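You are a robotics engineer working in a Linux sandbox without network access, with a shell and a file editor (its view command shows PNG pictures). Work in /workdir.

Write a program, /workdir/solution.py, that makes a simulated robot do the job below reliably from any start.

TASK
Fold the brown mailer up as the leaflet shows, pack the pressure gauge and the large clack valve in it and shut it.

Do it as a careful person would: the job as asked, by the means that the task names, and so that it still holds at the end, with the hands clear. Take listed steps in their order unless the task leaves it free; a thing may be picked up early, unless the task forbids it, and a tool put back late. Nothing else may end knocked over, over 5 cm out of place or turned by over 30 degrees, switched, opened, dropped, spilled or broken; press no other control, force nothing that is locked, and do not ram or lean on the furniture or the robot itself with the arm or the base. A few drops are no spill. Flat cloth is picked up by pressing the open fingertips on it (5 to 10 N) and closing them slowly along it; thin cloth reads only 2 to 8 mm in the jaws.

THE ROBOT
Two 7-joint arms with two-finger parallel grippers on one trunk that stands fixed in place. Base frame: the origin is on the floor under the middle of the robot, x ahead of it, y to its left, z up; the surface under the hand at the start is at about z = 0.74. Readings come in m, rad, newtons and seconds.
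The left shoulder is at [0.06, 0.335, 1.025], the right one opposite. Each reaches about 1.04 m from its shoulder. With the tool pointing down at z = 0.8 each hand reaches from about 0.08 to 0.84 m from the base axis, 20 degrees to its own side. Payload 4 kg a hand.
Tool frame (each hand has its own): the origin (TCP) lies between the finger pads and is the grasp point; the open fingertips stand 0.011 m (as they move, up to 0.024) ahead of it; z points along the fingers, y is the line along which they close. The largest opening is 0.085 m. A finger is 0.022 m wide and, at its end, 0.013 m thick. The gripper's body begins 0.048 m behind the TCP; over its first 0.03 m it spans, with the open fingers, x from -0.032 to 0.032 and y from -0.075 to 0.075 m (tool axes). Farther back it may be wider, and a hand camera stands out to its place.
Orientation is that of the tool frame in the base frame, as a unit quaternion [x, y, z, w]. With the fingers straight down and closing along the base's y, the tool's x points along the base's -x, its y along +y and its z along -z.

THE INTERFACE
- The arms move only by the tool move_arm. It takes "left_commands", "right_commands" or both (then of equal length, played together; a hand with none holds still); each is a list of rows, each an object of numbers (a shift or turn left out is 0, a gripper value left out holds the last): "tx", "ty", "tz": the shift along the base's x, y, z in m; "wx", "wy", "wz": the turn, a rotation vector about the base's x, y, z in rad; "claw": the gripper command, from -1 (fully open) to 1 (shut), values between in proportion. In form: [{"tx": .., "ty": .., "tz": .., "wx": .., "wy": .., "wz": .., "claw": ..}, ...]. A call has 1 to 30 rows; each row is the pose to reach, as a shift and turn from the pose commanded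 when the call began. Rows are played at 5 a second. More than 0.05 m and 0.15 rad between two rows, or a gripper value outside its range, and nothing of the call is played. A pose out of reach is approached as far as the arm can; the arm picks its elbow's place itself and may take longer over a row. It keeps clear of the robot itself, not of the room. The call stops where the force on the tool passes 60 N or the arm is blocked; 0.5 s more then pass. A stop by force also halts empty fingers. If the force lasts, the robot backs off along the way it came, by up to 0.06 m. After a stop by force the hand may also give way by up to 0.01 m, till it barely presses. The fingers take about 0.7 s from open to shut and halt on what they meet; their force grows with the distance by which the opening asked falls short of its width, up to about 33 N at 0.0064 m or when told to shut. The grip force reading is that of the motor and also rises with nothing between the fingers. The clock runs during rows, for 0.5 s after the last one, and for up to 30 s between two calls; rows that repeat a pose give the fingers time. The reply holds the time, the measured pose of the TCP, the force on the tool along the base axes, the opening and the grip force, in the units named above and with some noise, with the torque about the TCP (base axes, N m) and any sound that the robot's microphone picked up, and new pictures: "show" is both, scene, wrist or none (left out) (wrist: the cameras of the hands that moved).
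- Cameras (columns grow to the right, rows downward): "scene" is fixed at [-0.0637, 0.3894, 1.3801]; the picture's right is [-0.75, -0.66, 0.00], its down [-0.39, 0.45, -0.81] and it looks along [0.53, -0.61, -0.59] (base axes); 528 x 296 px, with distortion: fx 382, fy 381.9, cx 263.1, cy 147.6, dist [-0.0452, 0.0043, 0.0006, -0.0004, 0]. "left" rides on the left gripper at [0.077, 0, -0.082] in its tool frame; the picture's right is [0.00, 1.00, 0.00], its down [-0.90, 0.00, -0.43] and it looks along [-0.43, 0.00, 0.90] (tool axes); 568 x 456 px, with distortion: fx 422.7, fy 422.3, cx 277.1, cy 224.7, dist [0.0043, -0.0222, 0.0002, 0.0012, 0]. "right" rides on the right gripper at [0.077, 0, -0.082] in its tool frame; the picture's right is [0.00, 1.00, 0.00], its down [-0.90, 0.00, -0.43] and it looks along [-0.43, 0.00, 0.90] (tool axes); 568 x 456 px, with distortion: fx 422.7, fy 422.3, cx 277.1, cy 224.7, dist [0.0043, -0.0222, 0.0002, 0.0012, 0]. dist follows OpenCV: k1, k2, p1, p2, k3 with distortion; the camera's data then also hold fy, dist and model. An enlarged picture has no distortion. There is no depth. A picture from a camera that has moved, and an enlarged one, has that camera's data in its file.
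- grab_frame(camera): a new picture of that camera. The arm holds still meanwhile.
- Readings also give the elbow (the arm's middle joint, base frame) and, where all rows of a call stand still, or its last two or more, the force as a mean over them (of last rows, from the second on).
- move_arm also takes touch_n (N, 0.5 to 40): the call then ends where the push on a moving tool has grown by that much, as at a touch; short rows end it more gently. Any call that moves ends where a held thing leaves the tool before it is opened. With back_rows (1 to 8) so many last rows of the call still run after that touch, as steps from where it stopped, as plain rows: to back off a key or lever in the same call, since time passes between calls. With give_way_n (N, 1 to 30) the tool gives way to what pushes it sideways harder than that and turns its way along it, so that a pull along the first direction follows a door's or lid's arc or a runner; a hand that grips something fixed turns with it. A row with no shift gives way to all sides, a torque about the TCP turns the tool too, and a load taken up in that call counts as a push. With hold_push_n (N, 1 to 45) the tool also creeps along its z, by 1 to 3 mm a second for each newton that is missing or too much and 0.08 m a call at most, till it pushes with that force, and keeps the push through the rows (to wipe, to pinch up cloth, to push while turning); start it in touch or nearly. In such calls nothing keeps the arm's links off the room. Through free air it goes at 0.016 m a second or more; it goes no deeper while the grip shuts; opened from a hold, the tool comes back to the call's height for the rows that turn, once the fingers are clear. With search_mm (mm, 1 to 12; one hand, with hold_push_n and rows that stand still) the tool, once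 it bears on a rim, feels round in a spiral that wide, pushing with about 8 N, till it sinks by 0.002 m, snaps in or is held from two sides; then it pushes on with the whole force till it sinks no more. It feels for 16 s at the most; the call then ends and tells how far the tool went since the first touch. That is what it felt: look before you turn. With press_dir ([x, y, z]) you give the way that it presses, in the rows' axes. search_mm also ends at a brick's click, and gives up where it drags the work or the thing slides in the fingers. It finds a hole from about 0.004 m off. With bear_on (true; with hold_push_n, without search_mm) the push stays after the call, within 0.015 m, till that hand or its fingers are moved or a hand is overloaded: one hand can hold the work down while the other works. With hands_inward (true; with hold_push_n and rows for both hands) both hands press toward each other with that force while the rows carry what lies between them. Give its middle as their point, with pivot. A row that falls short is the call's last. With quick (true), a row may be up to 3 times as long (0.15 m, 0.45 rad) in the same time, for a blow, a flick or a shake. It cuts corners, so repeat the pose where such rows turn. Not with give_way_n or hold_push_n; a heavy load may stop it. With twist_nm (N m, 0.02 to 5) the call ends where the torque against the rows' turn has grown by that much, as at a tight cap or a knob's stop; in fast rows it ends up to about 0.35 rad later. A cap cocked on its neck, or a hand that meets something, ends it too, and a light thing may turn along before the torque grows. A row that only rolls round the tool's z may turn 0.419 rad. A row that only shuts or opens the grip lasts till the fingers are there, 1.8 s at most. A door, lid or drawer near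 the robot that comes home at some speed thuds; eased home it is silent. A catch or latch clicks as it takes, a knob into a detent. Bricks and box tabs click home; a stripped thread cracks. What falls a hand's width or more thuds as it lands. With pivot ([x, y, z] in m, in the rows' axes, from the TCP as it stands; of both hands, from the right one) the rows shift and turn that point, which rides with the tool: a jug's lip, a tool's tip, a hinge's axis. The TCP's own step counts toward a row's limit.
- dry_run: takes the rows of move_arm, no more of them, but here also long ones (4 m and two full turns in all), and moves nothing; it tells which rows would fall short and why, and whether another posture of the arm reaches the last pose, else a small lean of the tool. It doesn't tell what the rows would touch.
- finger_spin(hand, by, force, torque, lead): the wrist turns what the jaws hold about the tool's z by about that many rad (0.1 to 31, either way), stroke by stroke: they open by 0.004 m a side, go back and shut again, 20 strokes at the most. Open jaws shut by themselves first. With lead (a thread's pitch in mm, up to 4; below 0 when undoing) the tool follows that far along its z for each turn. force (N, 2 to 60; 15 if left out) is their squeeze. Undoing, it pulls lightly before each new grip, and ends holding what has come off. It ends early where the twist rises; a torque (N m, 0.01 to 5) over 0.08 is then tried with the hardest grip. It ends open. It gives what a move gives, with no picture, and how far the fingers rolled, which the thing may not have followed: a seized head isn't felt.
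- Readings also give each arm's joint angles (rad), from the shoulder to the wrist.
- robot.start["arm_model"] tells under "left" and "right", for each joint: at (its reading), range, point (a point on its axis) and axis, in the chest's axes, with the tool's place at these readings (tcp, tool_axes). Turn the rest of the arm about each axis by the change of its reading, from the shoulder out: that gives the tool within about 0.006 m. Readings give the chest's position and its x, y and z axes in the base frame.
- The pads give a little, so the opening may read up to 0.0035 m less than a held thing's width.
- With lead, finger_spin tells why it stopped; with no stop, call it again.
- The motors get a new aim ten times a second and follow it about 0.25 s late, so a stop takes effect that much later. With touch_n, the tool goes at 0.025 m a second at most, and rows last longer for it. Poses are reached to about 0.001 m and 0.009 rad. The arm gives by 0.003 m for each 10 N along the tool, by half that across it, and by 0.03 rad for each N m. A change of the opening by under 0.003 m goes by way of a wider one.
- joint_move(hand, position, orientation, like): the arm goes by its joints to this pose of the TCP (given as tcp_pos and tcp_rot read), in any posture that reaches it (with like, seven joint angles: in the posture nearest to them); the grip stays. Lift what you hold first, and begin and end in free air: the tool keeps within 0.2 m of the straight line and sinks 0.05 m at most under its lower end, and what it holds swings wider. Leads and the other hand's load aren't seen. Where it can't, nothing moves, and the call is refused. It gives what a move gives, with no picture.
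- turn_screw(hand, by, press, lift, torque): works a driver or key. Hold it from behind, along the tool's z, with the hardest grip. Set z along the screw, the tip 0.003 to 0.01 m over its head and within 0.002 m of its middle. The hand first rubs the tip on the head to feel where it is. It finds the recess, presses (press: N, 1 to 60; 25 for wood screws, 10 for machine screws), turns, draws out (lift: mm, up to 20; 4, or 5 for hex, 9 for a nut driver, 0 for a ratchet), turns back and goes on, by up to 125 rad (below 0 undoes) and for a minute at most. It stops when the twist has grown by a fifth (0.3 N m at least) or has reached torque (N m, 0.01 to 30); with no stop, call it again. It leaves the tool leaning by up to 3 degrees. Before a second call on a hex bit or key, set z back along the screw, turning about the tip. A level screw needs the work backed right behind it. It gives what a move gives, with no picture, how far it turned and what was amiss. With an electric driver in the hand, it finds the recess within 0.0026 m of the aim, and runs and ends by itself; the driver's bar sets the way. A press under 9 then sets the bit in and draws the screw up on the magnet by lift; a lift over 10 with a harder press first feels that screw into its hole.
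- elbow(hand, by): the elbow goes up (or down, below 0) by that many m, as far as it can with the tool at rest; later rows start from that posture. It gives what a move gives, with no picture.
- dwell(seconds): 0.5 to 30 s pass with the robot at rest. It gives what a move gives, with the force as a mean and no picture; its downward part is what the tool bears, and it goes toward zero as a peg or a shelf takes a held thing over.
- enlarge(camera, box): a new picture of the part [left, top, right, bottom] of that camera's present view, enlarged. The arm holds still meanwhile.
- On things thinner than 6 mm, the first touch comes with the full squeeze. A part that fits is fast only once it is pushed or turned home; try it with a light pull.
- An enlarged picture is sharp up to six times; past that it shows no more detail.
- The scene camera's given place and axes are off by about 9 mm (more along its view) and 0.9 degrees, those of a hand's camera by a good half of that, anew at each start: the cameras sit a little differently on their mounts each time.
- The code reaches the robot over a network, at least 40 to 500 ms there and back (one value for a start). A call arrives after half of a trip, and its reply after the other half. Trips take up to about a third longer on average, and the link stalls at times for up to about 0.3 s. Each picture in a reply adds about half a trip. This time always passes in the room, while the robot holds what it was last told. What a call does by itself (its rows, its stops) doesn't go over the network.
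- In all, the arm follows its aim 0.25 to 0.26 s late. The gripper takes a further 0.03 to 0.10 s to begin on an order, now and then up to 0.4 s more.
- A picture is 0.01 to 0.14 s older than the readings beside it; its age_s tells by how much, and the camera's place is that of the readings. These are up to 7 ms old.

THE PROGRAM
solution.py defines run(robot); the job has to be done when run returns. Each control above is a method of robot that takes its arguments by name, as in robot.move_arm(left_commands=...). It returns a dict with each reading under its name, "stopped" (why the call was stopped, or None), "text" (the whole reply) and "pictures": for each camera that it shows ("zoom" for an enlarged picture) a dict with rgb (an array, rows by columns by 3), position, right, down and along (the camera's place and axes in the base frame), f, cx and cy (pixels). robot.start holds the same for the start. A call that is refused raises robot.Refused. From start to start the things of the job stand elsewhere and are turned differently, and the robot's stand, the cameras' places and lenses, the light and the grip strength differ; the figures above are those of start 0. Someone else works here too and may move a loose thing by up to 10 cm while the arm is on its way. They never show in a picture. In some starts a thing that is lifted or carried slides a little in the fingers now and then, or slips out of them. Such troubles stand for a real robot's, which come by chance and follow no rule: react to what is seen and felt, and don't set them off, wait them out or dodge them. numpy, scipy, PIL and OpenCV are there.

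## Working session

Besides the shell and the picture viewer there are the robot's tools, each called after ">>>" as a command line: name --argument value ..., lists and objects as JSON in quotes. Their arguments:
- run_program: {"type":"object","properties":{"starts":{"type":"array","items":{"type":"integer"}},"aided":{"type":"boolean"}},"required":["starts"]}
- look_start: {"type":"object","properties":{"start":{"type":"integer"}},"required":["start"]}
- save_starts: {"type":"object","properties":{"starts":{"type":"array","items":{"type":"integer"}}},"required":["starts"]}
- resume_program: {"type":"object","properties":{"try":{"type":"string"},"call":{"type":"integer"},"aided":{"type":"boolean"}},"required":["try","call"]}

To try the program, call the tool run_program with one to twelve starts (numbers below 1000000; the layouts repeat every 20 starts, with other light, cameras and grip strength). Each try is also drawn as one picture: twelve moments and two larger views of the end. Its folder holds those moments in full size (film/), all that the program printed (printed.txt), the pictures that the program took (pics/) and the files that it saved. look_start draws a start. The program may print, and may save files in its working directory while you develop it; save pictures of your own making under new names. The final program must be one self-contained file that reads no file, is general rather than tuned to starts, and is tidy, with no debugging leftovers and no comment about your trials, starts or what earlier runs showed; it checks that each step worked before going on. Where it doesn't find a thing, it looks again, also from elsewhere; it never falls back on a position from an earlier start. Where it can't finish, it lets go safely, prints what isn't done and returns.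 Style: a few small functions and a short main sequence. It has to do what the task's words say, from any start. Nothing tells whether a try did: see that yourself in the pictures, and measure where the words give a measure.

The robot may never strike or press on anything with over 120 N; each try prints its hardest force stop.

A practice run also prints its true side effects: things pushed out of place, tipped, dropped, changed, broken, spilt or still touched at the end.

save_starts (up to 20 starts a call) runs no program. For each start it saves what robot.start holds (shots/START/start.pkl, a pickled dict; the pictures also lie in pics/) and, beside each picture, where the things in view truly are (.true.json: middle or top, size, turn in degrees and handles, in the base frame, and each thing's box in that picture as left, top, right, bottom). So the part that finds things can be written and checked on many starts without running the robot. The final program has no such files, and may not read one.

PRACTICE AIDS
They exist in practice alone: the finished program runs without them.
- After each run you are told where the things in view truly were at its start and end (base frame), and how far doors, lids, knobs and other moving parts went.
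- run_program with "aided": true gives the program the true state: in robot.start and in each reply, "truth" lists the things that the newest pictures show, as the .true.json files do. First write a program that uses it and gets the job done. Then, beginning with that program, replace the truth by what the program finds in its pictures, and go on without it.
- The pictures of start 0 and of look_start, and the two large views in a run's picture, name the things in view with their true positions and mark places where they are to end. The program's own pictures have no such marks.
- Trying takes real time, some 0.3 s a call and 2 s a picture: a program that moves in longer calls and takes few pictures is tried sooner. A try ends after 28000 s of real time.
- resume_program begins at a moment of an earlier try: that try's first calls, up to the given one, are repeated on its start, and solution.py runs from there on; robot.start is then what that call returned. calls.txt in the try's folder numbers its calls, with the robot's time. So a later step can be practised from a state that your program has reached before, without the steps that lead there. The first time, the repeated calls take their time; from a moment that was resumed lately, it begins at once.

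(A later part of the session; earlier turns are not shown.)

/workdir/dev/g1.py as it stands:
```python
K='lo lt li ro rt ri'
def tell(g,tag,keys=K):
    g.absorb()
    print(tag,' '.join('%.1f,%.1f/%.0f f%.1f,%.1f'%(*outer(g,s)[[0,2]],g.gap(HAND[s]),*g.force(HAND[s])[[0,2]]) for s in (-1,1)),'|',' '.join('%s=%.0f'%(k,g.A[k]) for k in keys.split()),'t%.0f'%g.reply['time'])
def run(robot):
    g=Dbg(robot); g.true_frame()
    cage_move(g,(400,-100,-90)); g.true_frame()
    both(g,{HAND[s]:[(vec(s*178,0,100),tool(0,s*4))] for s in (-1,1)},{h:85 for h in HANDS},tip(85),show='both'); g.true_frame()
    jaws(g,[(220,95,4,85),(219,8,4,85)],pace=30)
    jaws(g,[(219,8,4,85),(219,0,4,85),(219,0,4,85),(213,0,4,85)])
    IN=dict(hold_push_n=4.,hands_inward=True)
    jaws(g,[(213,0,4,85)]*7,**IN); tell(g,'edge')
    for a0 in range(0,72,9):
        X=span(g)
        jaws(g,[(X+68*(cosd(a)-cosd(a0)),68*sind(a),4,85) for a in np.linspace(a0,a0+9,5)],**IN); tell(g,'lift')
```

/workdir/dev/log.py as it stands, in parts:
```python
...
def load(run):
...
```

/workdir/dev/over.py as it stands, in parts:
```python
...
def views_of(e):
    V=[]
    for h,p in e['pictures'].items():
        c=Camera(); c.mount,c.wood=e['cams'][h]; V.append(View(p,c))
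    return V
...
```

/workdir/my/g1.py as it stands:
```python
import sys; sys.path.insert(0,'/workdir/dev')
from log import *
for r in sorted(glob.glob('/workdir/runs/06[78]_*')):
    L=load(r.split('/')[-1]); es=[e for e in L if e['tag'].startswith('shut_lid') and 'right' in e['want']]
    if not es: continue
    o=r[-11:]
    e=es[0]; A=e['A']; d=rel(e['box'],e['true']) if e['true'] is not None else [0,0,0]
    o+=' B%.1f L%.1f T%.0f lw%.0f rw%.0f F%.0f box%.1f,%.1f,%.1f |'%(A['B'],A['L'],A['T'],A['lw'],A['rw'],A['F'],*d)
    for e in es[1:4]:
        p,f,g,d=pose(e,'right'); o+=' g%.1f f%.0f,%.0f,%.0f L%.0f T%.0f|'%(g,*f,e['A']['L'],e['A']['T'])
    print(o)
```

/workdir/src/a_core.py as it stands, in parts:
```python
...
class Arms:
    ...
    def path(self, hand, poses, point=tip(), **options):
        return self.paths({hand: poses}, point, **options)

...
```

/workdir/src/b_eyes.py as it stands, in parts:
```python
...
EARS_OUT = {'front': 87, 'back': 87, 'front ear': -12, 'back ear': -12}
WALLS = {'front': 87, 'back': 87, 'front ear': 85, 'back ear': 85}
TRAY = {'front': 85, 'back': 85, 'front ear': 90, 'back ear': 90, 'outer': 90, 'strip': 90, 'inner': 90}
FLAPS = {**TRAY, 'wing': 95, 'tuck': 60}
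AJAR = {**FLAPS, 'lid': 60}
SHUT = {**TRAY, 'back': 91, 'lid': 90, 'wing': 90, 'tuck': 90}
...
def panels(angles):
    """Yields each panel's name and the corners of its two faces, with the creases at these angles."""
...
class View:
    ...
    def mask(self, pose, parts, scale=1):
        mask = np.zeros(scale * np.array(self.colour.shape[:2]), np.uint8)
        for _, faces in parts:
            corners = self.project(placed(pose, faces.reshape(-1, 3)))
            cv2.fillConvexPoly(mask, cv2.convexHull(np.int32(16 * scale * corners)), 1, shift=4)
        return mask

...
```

```bash
cd /workdir && sed -i 's#^    L=load(r.split#    if not glob.glob(r+"/log.pkl"): continue\n    L=load(r.split#' my/g1.py && python3 my/g1.py
```

```text
067_start26 B86.1 L0.6 T55 lw89 rw92 F86 box0.3,0.9,0.7 | g40.2 f1,-0,4 L21 T113| g40.2 f-1,-5,5 L64 T112| g42.6 f0,1,1 L64 T104|
067_start27 B86.3 L0.1 T55 lw89 rw91 F86 box0.4,1.0,-0.4 | g43.1 f1,1,4 L20 T111| g43.0 f0,-2,2 L55 T107| g43.5 f1,-5,6 L61 T111|
067_start28 B85.7 L-0.2 T54 lw91 rw88 F85 box1.5,0.8,-0.6 | g43.3 f0,0,4 L20 T111| g43.3 f-1,-3,4 L63 T108| g42.1 f-0,1,3 L76 T98|
067_start31 B85.9 L1.1 T53 lw84 rw88 F86 box0.3,0.5,0.3 | g43.1 f-1,1,2 L20 T112| g43.1 f-1,-3,4 L62 T110| g42.2 f-1,-0,1 L68 T101|
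067_start33 B86.0 L0.7 T55 lw90 rw89 F86 box0.0,-0.1,-0.1 | g42.6 f-1,0,4 L19 T113| g43.6 f-0,-3,4 L62 T110| g41.9 f1,2,0 L70 T101|
067_start35 B86.3 L0.1 T55 lw90 rw89 F87 box0.8,0.4,0.4 | g43.1 f0,1,3 L19 T112| g43.5 f-1,-3,4 L62 T109| g42.0 f0,0,1 L69 T102|
067_start36 B85.7 L0.6 T54 lw89 rw91 F85 box0.9,0.2,-0.3 | g45.8 f1,0,3 L19 T111| g43.1 f-2,-3,5 L62 T110| g42.2 f0,-0,1 L71 T100|
067_start39 B86.4 L0.2 T55 lw91 rw89 F87 box-0.1,-0.1,0.1 | g52.4 f2,9,1 L6 T113| g46.3 f-0,-3,2 L51 T118| g42.5 f1,-2,5 L58 T125|
068_start40 B85.9 L0.6 T56 lw86 rw87 F86 box0.4,0.2,-0.0 | g43.1 f-2,1,2 L19 T112| g43.5 f1,-3,4 L62 T109| g42.3 f-0,1,-0 L68 T102|
068_start41 B85.6 L0.5 T56 lw86 rw89 F85 box0.8,0.3,-0.1 | g43.6 f1,0,3 L19 T113| g43.6 f-0,-3,4 L62 T109| g42.4 f-0,-0,1 L71 T100|
068_start42 B85.9 L0.2 T56 lw91 rw88 F86 box0.0,0.2,0.4 | g40.1 f-0,1,3 L20 T114| g43.1 f1,-3,5 L62 T110| g41.9 f-0,0,2 L77 T99|
068_start43 B85.9 L0.4 T54 lw89 rw89 F87 box1.1,0.4,-0.3 | g43.8 f0,-0,3 L19 T112| g43.9 f0,-3,5 L62 T109| g42.4 f1,1,0 L69 T102|
068_start44 B84.3 L-0.6 T54 lw90 rw89 F84 box-0.3,0.4,-0.0 | g71.8 f3,-8,22 L30 T54| g43.4 f-0,-2,3 L81 T-10| g42.9 f1,-0,2 L89 T-30|
068_start45 B86.3 L0.2 T55 lw89 rw89 F86 box0.6,-0.2,0.3 | g43.2 f-1,2,2 L19 T113| g43.4 f-1,-3,4 L62 T110| g41.9 f0,0,-0 L70 T102|
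068_start46 B86.1 L0.6 T55 lw90 rw91 F86 box-0.2,0.4,-0.2 | g42.9 f0,1,4 L19 T113| g42.9 f1,-4,5 L62 T109| g42.2 f0,2,3 L76 T99|
068_start47 B86.2 L0.1 T54 lw90 rw89 F87 box0.2,-0.5,-0.3 | g43.3 f-1,2,4 L19 T112| g43.3 f-0,-3,4 L63 T111| g42.3 f-0,1,1 L69 T102|
068_start48 B86.0 L-0.1 T55 lw88 rw90 F86 box0.0,0.4,0.0 | g42.8 f-1,-0,2 L20 T112| g43.2 f1,-3,6 L63 T110| g41.9 f-1,0,1 L68 T102|
068_start49 B84.5 L0.4 T55 lw90 rw90 F84 box0.0,0.5,0.0 | g43.6 f2,1,4 L20 T111| g43.6 f1,-3,5 L62 T110| g41.9 f0,0,1 L72 T99|
068_start50 B86.2 L-0.1 T55 lw84 rw89 F86 box0.0,1.0,0.1 | g43.6 f1,0,4 L19 T111| g42.4 f1,-1,3 L46 T110| g42.8 f-1,-3,5 L61 T112|
068_start58 B86.0 L0.5 T54 lw89 rw89 F86 box0.8,1.0,-0.0 | g43.2 f0,1,3 L19 T112| g40.6 f-1,-3,5 L64 T111| g42.5 f-0,1,0 L73 T100|
--
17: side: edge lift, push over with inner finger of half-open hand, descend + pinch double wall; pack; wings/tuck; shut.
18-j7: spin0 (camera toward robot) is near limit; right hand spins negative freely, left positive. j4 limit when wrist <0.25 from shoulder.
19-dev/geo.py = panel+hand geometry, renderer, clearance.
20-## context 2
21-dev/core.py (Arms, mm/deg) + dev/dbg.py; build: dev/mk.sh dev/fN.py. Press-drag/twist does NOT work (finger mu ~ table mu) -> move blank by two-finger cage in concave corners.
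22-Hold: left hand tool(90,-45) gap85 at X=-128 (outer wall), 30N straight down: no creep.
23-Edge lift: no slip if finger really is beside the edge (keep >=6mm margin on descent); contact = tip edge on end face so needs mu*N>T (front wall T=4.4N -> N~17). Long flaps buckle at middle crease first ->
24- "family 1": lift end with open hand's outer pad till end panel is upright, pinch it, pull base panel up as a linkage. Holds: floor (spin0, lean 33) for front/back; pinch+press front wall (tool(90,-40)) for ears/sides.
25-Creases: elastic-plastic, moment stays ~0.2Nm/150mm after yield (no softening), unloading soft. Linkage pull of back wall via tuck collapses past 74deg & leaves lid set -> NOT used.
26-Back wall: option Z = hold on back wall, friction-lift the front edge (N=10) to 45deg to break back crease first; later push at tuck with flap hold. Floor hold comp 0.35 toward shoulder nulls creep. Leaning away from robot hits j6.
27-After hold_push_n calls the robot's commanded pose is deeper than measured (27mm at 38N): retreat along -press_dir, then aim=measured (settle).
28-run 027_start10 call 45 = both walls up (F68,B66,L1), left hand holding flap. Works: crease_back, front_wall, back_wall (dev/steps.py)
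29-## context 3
--
54:059_start10: WHOLE JOB done aided (dev/sol059.py); lid stays shut at 91. start19: crease_back slipped (B 12); start1/19: box too near robot/yaw off -> right arm j4/upper-arm problems in ear().
55-PLAN: work place x_c=min(420, leaflet foot-300), y_c=-120, yaw -90 (wrist >=270 from shoulder else elbow swings low & leans). Park items that lie in swept/work area. Cage: either diagonal works both ways; translate then rotate about centroid. settle() before critical descents (3mm z error made finger ride over card). Starts run in PARALLEL.
56-Vision feature m=log(R*B/G^2): card~0, wood~-0.2.
57-FINAL CODE now in src/a_core.py b_eyes.py c_place.py d_fold.py e_main.py (+ src/shim.py debug wrapper); build: src/mk.sh [dbg]. Vision calibrated fit <1mm (runs/060_*/shots.pkl data). j7: left (spin-azimuth) in [5,355], right in [-355,-5].
58-## context 7
59:src/* all written; src/mk.sh dbg; dev/log.py RUN [regex|a-b] [keys] prints shim log. 061: vision chain works to the lid in 3/4; lid not shut; start 9 front lift failed.
60-062: 10 ok; 0,9 crease_back check; 3,17 bend_flaps; 12 left ears missed
61-## context 8
62-063: side tab (Y+-11) is ROUNDED: finger above z~1.2 rides over -> squeeze at Y=-28, press table (z=-1.3). A row that falls short (out of reach) ENDS the call -> must settle. j4 limit: wrist 240 from shoulder.
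63-064: 5/6 whole job (dev/sol064.py); 17: left ears not folded
64-065: 4/8 whole (34,38,37,25); 22,24,33,26 refused row in survey (reach)
65-## context 9
66-Start posture varies (j7 on other wrap in 2,4,6,13,16,18) -> Arms.unwind (joint_move like POSTURE) first.
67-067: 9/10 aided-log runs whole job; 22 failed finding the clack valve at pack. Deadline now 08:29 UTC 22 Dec
68-068: 11/12 (aided log); 44: lid 59, tuck -4 but claimed success
```

```bash
cd /workdir && python3 dev/log.py 067_start39 'shut_lid' 'B L T F lw rw lo ro' | cut -c1-210; python3 dev/log.py 068_start44 'square_walls|latch_side|raise_sides' 'B F' | cut -c1-150 | awk 'NR%3==0'; for s in 40 41 42 43 44 45 46 47 48 49 50 58; do python3 dev/log.py 068_start$s 'pack' | grep FIND | sed 's/.*FIND/FIND/' | tr '\n' ';'; echo; done
```

```text
260 t682 shut_lid:1013/hold:202 L -129,-10,181.7 g29.2 f-1,0,0 | lw=91 T=55 rw=89 L=0 lo=90 ro=90
261 t687 hold:202 L -87,-15,71.7 g29.2 f1,0,0 | lw=91 lo=90 F=87 L=0 B=86 T=55 rw=89
262 t688 hold:203 L -87,-15,63.2 g29.2 f0,1,1 e0,1,9 | lo=90 lw=91 F=87 L=0 B=86 T=55 rw=89 STOP touch
263 t690 hold:205 L -85,-15,62.7 g30.3 f-2,-2,18 | lo=90 lw=91 F=87 L=0 B=86 T=55 rw=89
264 t694 shut_lid:1015 R 32,50,210.7 g42.5 f0,0,-1 | lo=90 T=55 lw=91 F=87 L=0 rw=89 B=86
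265 t701 shut_lid:1016 R 34,11,133.1 g52.4 f2,9,1 e2,6,3 | T=113 lw=91 lo=90 rw=89 L=6 F=87 B=91 box1,-4,-1.8
266 t706 shut_lid:1017 R 32,-22,91.1 g46.3 f0,-3,2 e0,-1,9 | lw=91 T=118 L=51 lo=90 rw=89 F=87 box2,-5,-2.4 STOP row 21 (right hand): the held thing left the tool; the commanded
267 t707 shut_lid:1017 R 32,-21,83.5 g42.5 f1,-2,5 | lw=91 T=125 L=58 lo=90 rw=89 F=87 box2,-5,-2.6
268 t709 shut_lid:1019 R 32,-29,76.3 g43.3 f0,0,7 e0,2,2 | lw=91 L=72 T=116 lo=90 rw=89 F=87 box2,-5,-2.6
269 t711 shut_lid:1021 R 32,-51,77.4 g85.1 f0,2,1 | lw=91 T=101 lo=90 L=73 F=87 rw=89 box2,-5,-2.6
270 t713 shut_lid:1023 R 32,-59,61.1 g85.1 f1,1,3 | F=87 T=88 lw=91 lo=90 L=91 rw=89 box2,-5,-2.6
271 t720 dwell:198 L -86,-15,62.1 g30.6 f-4,-2,18 R 32,-59,61.1 g85.1 f2,-1,2 | F=87 T=88 lw=91 lo=90 L=91 rw=89 box2,-5,-2.6
272 t722 shut_lid:1026 R 32,-59,70.8 g85.1 f-1,0,0 | lw=91 lo=90 F=87 T=88 L=91 rw=89 box2,-5,-2.6
273 t726 shut_lid:1027 R 199,-59,249.9 g85.1 f0,0,0 | lw=91 lo=90 L=91 T=88 F=87 B=91 rw=89 box2,-5,-2.6
274 t728 release:210 L -88,-15,97.3 g29.4 f2,0,0 e-2,0,-9 | lw=91 lo=90 L=91 T=88 F=87 B=91 rw=89 box2,-5,-2.6
275 t729 release:212 L -118,-16,137.0 g29.4 f0,1,1 | lw=91 lo=90 L=91 T=88 F=87 B=91 rw=89 box2,-5,-2.6
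276 t733 shut_lid:1029 L -150,-1,169.1 g85.3 f0,0,-1 | lo=90 lw=91 L=91 T=88 F=87 B=91 box2,-5,-2.6
277 t734 shut_lid:1030 L -150,-1,169.1 g85.3 f0,0,0 | lo=90 lw=91 L=91 T=88 F=87 B=91 box2,-5,-2.6
180 t516 square_walls:813 L -35,160,185.9 g0.0 f0,1,1 | F=84 B=72 box3,8,0.4
194 t550 raise_sides:894/grip_flaps:878/bend_flaps:862 L -179,-28,99.3 g85.0 f0,0,0 R 178,-29,100.1 g85.3 f0,0,-1 |
197 t554 jaws:856 L -166,-27,3.2 g85.0 f-3,0,0 R 168,-26,2.8 g85.8 f7,0,6 e1,2,0 |
200 t562 jaws:856 L -196,-27,26.5 g45.2 f0,0,0 e5,1,1 R 200,-29,24.6 g44.8 f0,1,0 | box2,0,0.1
203 t574 jaws:856 L -134,0,56.7 g3.2 f-3,2,2 R 133,0,57.4 g2.8 f2,0,2 e-3,0,2 |
206 t585 jaws:856 L -63,-8,65.8 g60.6 f-2,0,1 e2,0,-1 R 65,-9,68.3 g60.9 f2,0,-1 e-1,0,2 |
209 t590 latch_side:914/jaws:856 L -63,-9,30.9 g44.2 f1,0,1 | F=84
212 t595 jaws:856 L -74,-8,8.7 g20.8 f-2,-2,5 | F=84
215 t599 jaws:856 L -80,-8,7.7 g9.7 f-1,-1,0 | F=84
218 t603 jaws:856 L -81,-9,80.1 g21.7 f-1,0,-1 e-2,-1,0 | box-3,0,-0.1
221 t608 latch_side:920 L -191,-8,130.4 g0.0 f1,0,1 | F=84 B=84 box-3,-1,0.1
224 t612 jaws:856 R 71,-7,12.7 g27.2 f0,0,2 | F=84 B=84
227 t616 jaws:856 R 79,-7,9.3 g8.8 f-1,0,3 e-1,1,1 | F=84 B=84
230 t621 jaws:856 R 78,-7,80.2 g22.3 f0,0,0 | F=84 B=84 box3,0,0.1
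233 t626 latch_side:920 R 189,-4,131.0 g0.0 f0,0,0 e-1,4,1 | box3,0,-0.1
FIND press 0.83 off 10,1;FIND press 0.78 off 11,5;FIND clack 0.81 off 2,-88;FIND clack 0.80 off 3,-88;
FIND press 0.81 off 9,1;FIND press 0.78 off 3,-2;FIND clack 0.84 off 3,-83;FIND clack 0.77 off 4,86;
FIND press 0.79 off 6,-0;FIND press 0.80 off 3,2;FIND clack 0.83 off 5,88;FIND clack 0.81 off 4,87;
FIND press 0.79 off 7,7;FIND press 0.77 off 5,-4;FIND clack 0.79 off 1,-90;FIND clack 0.65 off 3,-86;
FIND press 0.77 off 4,-0;FIND press 0.78 off 11,-3;FIND clack 0.80 off 2,-88;FIND clack 0.77 off 4,-86;
FIND press 0.85 off 10,-0;FIND press 0.81 off 12,-4;FIND clack 0.83 off 6,90;FIND clack 0.82 off 2,90;
FIND press 0.79 off 4,-2;FIND press 0.78 off 11,-2;FIND clack 0.87 off 1,-84;FIND clack 0.79 off 4,89;
FIND press 0.86 off 8,3;FIND press 0.81 off 4,-1;FIND clack 0.79 off 2,90;FIND clack 0.76 off 3,86;
FIND press 0.81 off 9,-11;FIND press 0.79 off 11,-2;FIND clack 0.81 off 5,86;FIND clack 0.66 off 3,-88;
FIND press 0.78 off 4,-0;FIND press 0.89 off 7,2;FIND press 0.78 off 5,1;FIND press 0.76 off 2,-3;FIND clack 0.75 off 2,-90;FIND clack 0.77 off 2,-85;
FIND press 0.79 off 6,-5;FIND press 0.79 off 11,-3;FIND clack 0.86 off 2,-88;FIND clack 0.75 off 3,-90;
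FIND press 0.84 off 7,1;FIND press 0.78 off 8,-5;FIND clack 0.83 off 2,-88;FIND clack 0.78 off 1,-88;
```

```bash
cd /workdir && cat my/e9.py | head -30; cat > my/g2.py <<'E'
import sys; sys.path.insert(0,'/workdir/dev')
from over import *
ims=[]
for r in ('068_start44','068_start45','068_start40','067_start39'):
    L=load(r); e=L[-1]; v=views_of(e)[0]; im=v.lens['rgb'].copy()
    for st,c in ((AJAR,(255,0,0)),(SHUT,(0,255,0))):
        m=v.mask(e['box'],[p for p in panels(st) if st is SHUT or p[0]=='lid'])
        cv2.drawContours(im,cv2.findContours(m,cv2.RETR_LIST,cv2.CHAIN_APPROX_NONE)[0],-1,c,1)
    ims.append(im)
Image.fromarray(np.vstack([np.hstack(ims[:2]),np.hstack(ims[2:])])).save('my/a.png')
E
python3 my/g2.py
```

```text
import sys; sys.path.insert(0,'/workdir/dev')
from over import *
EARS_OUT={'front': 80, 'back': 80, 'front ear': -12, 'back ear': -12}
def shares(v,pose,before,after):
    pink, warm, bright = np.moveaxis(cv2.blur(v.colour, (5, 5)) - v.camera.wood, 2, 0)
    card = (pink > 0.06) & (abs(warm) < 0.25) & (bright > -1.2)
    bare = cv2.dilate(v.mask(pose, panels(after)), np.ones((15, 15))) == 0
    return ' '.join('%s %d:%.2f'%(part[0],pl.sum(),card[pl].mean()) for part in panels(before) for pl in [bare & (v.mask(pose, [part]) > 0)] if pl.sum()>50)
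for r in sorted(glob.glob('runs/06[124]_*')):
    L=load(r.split('/')[-1])
    for i,e in enumerate(L):
        if not e['pictures']: continue
        top=e['stack'][0].split(':')[0]
        for name,b,a in (('fold_all_ears',{**WALLS,'front ear':-12,'back ear':-12},WALLS),('fold_flaps',TRAY,FLAPS),('shut_lid',AJAR,SHUT)):
            if top==name and name in sys.argv:
                box=L[i+1]['box'] if i+1<len(L) else e['box']
                print(r[5:],e['n'],name[:9],' | '.join(shares(v,box,b,a) for v in views_of(e)),{k:round(e['A'].get(k,0)) for k in dict(fold_all_ears=('lfe','lbe','rfe','rbe'),fold_flaps=('lw','rw','T'),shut_lid=('L',))[name] })
```

View /workdir/my/a.png

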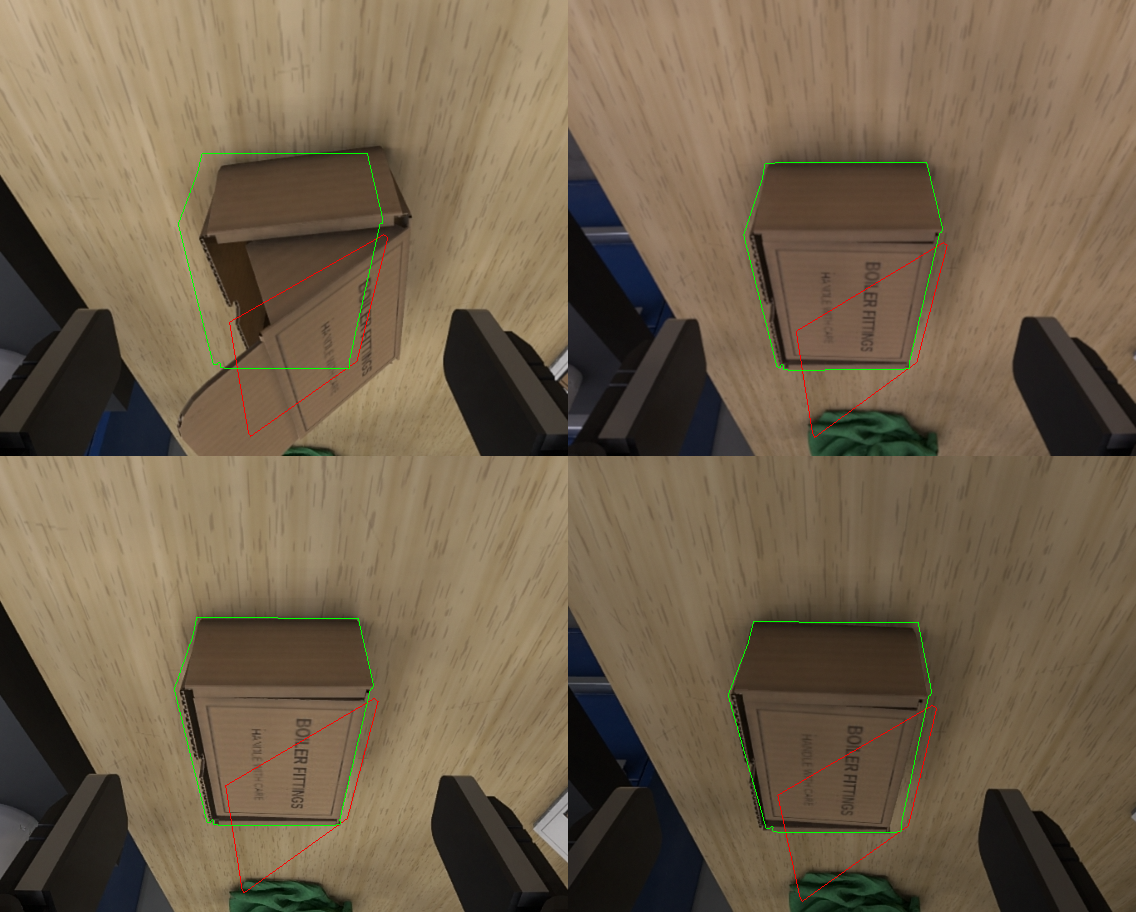

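```bash
cd /workdir && cat > my/g3.py <<'E'
import sys; sys.path.insert(0,'/workdir/dev')
from over import *
def stats(v,pose,before,after,only=None):
    c=cv2.blur(v.colour, (5, 5)) - v.camera.wood; pink,warm,bright=np.moveaxis(c,2,0)
    card = (pink > 0.06) & (abs(warm) < 0.25) & (bright > -1.2)
    bare = cv2.dilate(v.mask(pose, panels(after)), np.ones((15, 15))) == 0
    return ' '.join('%s %d:%.2f (%.2f,%.2f,%.2f)'%(part[0],pl.sum(),card[pl].mean(),*np.median(c[pl],0)) for part in panels(before) for pl in [bare & (v.mask(pose, [part]) > 0)] if pl.sum()>50 and part[0]==only)
for r in sorted(glob.glob('runs/06[78]_*/log.pkl')):
    L=load(r.split('/')[-2]); e=L[-1]
    if not e['pictures']: continue
    v=views_of(e)[0]; c=cv2.blur(v.colour, (5, 5)) - v.camera.wood
    lid=cv2.erode(v.mask(e['box'],[p for p in panels(SHUT) if p[0]=='lid']),np.ones((21,21)))>0
    print(r[5:16],stats(v,e['box'],AJAR,SHUT,'lid'),'| lid',np.median(c[lid],0).round(2))
E
python3 my/g3.py
```

```text
067_start26 lid 382:0.00 (-0.04,0.08,-0.14) lid 2735:0.00 (-0.04,0.06,-0.04) | lid [ 0.06  0.07 -0.16]
067_start27 lid 274:0.00 (-0.04,0.09,-0.12) lid 2519:0.00 (-0.05,0.07,-0.07) | lid [ 0.05  0.08 -0.18]
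067_start28 lid 186:0.00 (-0.04,0.06,-0.12) lid 2400:0.00 (-0.04,0.05,-0.10) | lid [ 0.05  0.07 -0.21]
067_start31 lid 292:0.00 (-0.02,0.04,-0.01) lid 2726:0.00 (-0.04,0.05,0.02) | lid [ 0.07  0.07 -0.17]
067_start33 lid 356:0.00 (-0.03,0.08,-0.15) lid 2805:0.00 (-0.04,0.07,-0.08) | lid [ 0.06  0.07 -0.14]
067_start35 lid 347:0.00 (-0.04,0.08,-0.05) lid 2602:0.00 (-0.05,0.06,0.00) | lid [ 0.06  0.08 -0.15]
067_start36 lid 427:0.00 (-0.04,0.07,-0.19) lid 2709:0.00 (-0.05,0.02,-0.37) | lid [ 0.07  0.06 -0.24]
067_start39 lid 535:0.00 (-0.06,0.10,-0.19) lid 2975:0.00 (-0.06,0.06,-0.17) | lid [ 0.05  0.08 -0.31]
068_start40 lid 422:0.00 (-0.06,0.08,-0.09) lid 2757:0.00 (-0.05,0.06,-0.03) | lid [ 0.06  0.08 -0.17]
068_start41 lid 482:0.00 (-0.06,0.11,-0.30) lid 2807:0.00 (-0.06,0.07,-0.29) | lid [ 0.06  0.1  -0.37]
068_start42 lid 382:0.00 (-0.03,0.06,-0.14) lid 2676:0.00 (-0.03,0.06,-0.08) | lid [ 0.06  0.07 -0.16]
068_start43 lid 284:0.00 (-0.03,0.07,-0.03) lid 2537:0.00 (-0.04,0.06,0.04) | lid [ 0.06  0.08 -0.09]
068_start44 lid 387:0.22 (0.05,0.13,-0.33) lid 2929:0.31 (0.06,0.13,-0.31) | lid [ 0.06  0.14 -0.66]
068_start45 lid 413:0.00 (-0.04,0.07,-0.13) lid 2734:0.00 (-0.04,0.04,-0.10) | lid [ 0.06  0.06 -0.24]
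068_start46 lid 224:0.00 (-0.05,0.07,-0.03) lid 2424:0.00 (-0.04,0.05,0.02) | lid [ 0.06  0.08 -0.15]
068_start47 lid 333:0.00 (-0.03,0.09,-0.24) lid 2724:0.00 (-0.03,0.07,-0.15) | lid [ 0.07  0.08 -0.26]
068_start48 lid 217:0.00 (-0.09,0.13,-0.04) lid 2469:0.00 (-0.07,0.08,0.05) | lid [ 0.03  0.1  -0.1 ]
068_start49 lid 503:0.00 (-0.06,0.09,0.03) lid 2814:0.00 (-0.07,0.09,0.02) | lid [ 0.03  0.11 -0.05]
068_start50 lid 341:0.00 (-0.02,0.02,-0.13) lid 2682:0.00 (-0.03,0.04,-0.13) | lid [ 0.06  0.05 -0.25]
068_start58 lid 406:0.00 (-0.03,0.08,-0.10) lid 2713:0.00 (-0.04,0.07,0.00) | lid [ 0.07  0.08 -0.12]
```

```bash
cd /workdir && cat > my/g3.py <<'E'
import sys; sys.path.insert(0,'/workdir/dev')
from over import *
def stats(v,pose,before,after):
    c=cv2.blur(v.colour, (5, 5))
    both=v.mask(pose,[*panels(before),*panels(after)])
    ring=cv2.dilate(both,np.ones((61,61)))>cv2.dilate(both,np.ones((15,15)))
    ring&=(abs(c-v.camera.wood)<[0.15,0.25,1.2]).all(2)
    pink,warm,bright=np.moveaxis(c-np.median(c[ring],0),2,0)
    card = (pink > 0.05) & (abs(warm) < 0.25) & (bright > -1.2)
    p0,w0,b0=np.moveaxis(c-v.camera.wood,2,0); old=(p0 > 0.06) & (abs(w0) < 0.25) & (b0 > -1.2)
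    bare = cv2.dilate(v.mask(pose, panels(after)), np.ones((15, 15))) == 0
    return [(round(card[pl].mean(),2),round(old[pl].mean(),2),round(float(np.median(pink[pl])),3),part[0],int(pl.sum())) for part in panels(before) for pl in [bare & (v.mask(pose, [part]) > 0)] if pl.sum()>150]
for r in sorted(glob.glob('runs/06[1-8]_*/log.pkl')):
    try: L=load(r.split('/')[-2])
    except Exception as x: continue
    o=''
    for name,b,a,keys in (('fold_all_ears',EARS_OUT,WALLS,('lfe','lbe','rfe','rbe')),('fold_flaps',TRAY,FLAPS,('lw','rw','T')),('shut_lid',AJAR,SHUT,('L',))):
        es=[(i,e) for i,e in enumerate(L) if e['pictures'] and e['stack'] and e['stack'][0].split(':')[0]==name or e['pictures'] and any(x.startswith(name) for x in e['stack'])]
        es=es[-2:] if name=='fold_all_ears' else es[-1:]
        if not es: continue
        i,e=es[-1]; box=L[i+1]['box'] if i+1<len(L) else e['box']
        s=[x for i,e in es for v in views_of(e) for x in stats(v,box,b,a) if name!='shut_lid' or x[3]=='lid']
        if s: o+=' | %s min%.0f %s'%(name[5:9],min(e['A'].get(k,0) for k in keys),' '.join(map(str,max(s))))
    print(r[5:-8].replace('start',''),o)
E
python3 my/g3.py 2>&1 | cut -c1-170
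```

```text
061_0  | all_ min84 0.0 0.0 -0.002 back ear 1729 | flap min56 0.02 0.02 0.194 tuck 2828
061_10  | all_ min84 0.0 0.0 -0.001 back ear 1802 | flap min53 0.03 0.02 0.136 tuck 4854
061_3  | all_ min84 0.0 0.0 0.002 back ear 1872 | flap min54 0.03 0.03 -0.002 tuck 5554
061_9 
062_0 
062_10  | all_ min85 0.0 0.0 -0.001 back ear 1816 | flap min53 0.06 0.05 -0.002 wing 5707 | lid min91 0.0 0.0 -0.013 lid 264
062_12  | all_ min-12 0.95 0.89 0.083 back ear 1252
062_17  | all_ min85 0.0 0.0 0.003 back ear 2071
062_3  | all_ min85 0.0 0.0 0.003 back ear 1854
062_9 
063_10 
064_0  | all_ min83 0.0 0.0 0.0 back ear 1711 | flap min57 0.02 0.02 0.194 tuck 3191 | lid min90 0.0 0.0 -0.041 lid 2722
064_1  | all_ min85 0.0 0.0 0.011 back ear 1846 | flap min54 0.03 0.04 -0.003 wing 6020 | lid min91 0.0 0.0 -0.034 lid 2711
064_12  | all_ min84 0.0 0.0 0.01 back ear 1769 | flap min54 0.0 0.0 0.155 tuck 2431 | lid min91 0.0 0.0 -0.027 lid 258
064_17  | all_ min-82 0.94 0.91 0.094 back ear 704
064_3  | all_ min84 0.0 0.0 0.003 back ear 1850 | flap min56 0.02 0.02 0.192 tuck 1924 | lid min90 0.0 0.0 -0.011 lid 298
064_9  | all_ min81 0.0 0.0 0.003 back ear 2103 | flap min54 0.02 0.01 0.179 tuck 1702 | lid min91 0.0 0.0 -0.019 lid 469
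065_22 
065_24 
065_25  | all_ min85 0.0 0.0 0.02 front ear 1455 | flap min54 0.03 0.03 -0.003 wing 6063 | lid min90 0.0 0.0 -0.036 lid 2617
065_26 
065_33 
065_34  | all_ min85 0.0 0.0 0.023 front ear 1413 | flap min54 0.01 0.0 -0.003 wing 6454 | lid min90 0.0 0.0 -0.021 lid 435
065_37  | all_ min84 0.0 0.01 0.024 front ear 1536 | flap min54 0.04 0.03 0.173 tuck 1306 | lid min91 0.0 0.0 -0.034 lid 2651
067_22  | all_ min84 0.0 0.0 0.024 front ear 1459
067_26  | all_ min84 0.0 0.0 0.02 front ear 1402 | flap min55 0.02 0.02 -0.005 wing 6089 | lid min91 0.0 0.0 -0.029 lid 2735
067_27  | all_ min84 0.0 0.0 0.011 front ear 1544 | flap min55 0.09 0.05 -0.006 wing 5726 | lid min90 0.0 0.0 -0.024 lid 274
067_28  | all_ min84 0.0 0.0 0.02 front ear 1207 | flap min54 0.04 0.03 -0.004 wing 5105 | lid min90 0.0 0.0 -0.018 lid 2400
067_31  | all_ min84 0.0 0.0 0.013 front ear 1433 | flap min53 0.02 0.01 -0.006 wing 5848 | lid min91 0.0 0.0 -0.019 lid 292
067_33  | all_ min84 0.0 0.01 0.021 front ear 1373 | flap min55 0.03 0.03 0.191 tuck 2195 | lid min90 0.0 0.0 -0.014 lid 356
067_35  | all_ min84 0.0 0.0 0.012 front ear 1412 | flap min55 0.08 0.04 -0.003 wing 6205 | lid min91 0.0 0.0 -0.029 lid 347
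067_36  | all_ min82 0.0 0.0 0.019 front ear 1372 | flap min54 0.08 0.04 -0.004 wing 6410 | lid min91 0.0 0.0 -0.033 lid 427
067_39  | all_ min86 0.0 0.0 0.016 front ear 1389 | flap min55 0.0 0.0 0.16 tuck 1113 | lid min91 0.0 0.0 -0.036 lid 2975
068_40  | all_ min84 0.0 0.0 0.017 front ear 1390 | flap min56 0.08 0.06 -0.008 wing 6231 | lid min90 0.0 0.0 -0.038 lid 2757
068_41  | all_ min84 0.02 0.03 0.024 front ear 1436 | flap min56 0.03 0.01 -0.009 wing 6284 | lid min91 0.0 0.0 -0.039 lid 2807
068_42  | all_ min82 0.0 0.0 0.02 front ear 1545 | flap min56 0.04 0.04 -0.002 wing 6338 | lid min90 0.0 0.0 -0.018 lid 382
068_43  | all_ min82 0.11 0.08 0.068 front ear 1451 | flap min54 0.09 0.03 -0.0 wing 5819 | lid min90 0.0 0.0 -0.018 lid 284
068_44  | all_ min81 0.0 0.0 0.015 front ear 1265 | flap min54 0.02 0.02 0.187 tuck 3920 | lid min59 0.53 0.31 0.051 lid 2929
068_45  | all_ min83 0.0 0.0 0.02 front ear 1390 | flap min55 0.12 0.13 -0.001 wing 6469 | lid min91 0.0 0.0 -0.028 lid 2734
068_46  | all_ min84 0.19 0.2 -0.01 back ear 177 | flap min55 0.1 0.03 -0.007 wing 5290 | lid min91 0.0 0.0 -0.024 lid 2424
068_47  | all_ min86 0.0 0.0 0.02 front ear 1412 | flap min54 0.0 0.0 0.176 tuck 998 | lid min90 0.0 0.0 -0.021 lid 333
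068_48  | all_ min84 0.0 0.0 0.012 front ear 1238 | flap min55 0.08 0.06 -0.007 wing 5475 | lid min91 0.0 0.0 -0.026 lid 2469
068_49  | all_ min84 0.0 0.0 0.025 front ear 1479 | flap min55 0.03 0.08 -0.005 wing 6404 | lid min91 0.0 0.0 -0.019 lid 503
068_50  | all_ min84 0.0 0.0 0.009 front ear 1476 | flap min55 0.04 0.02 0.153 tuck 2838 | lid min91 0.0 0.0 -0.007 lid 341
068_58  | all_ min85 0.0 0.0 0.029 front ear 1402 | flap min54 0.02 0.01 0.159 tuck 1468 | lid min90 0.0 0.0 -0.021 lid 406
```

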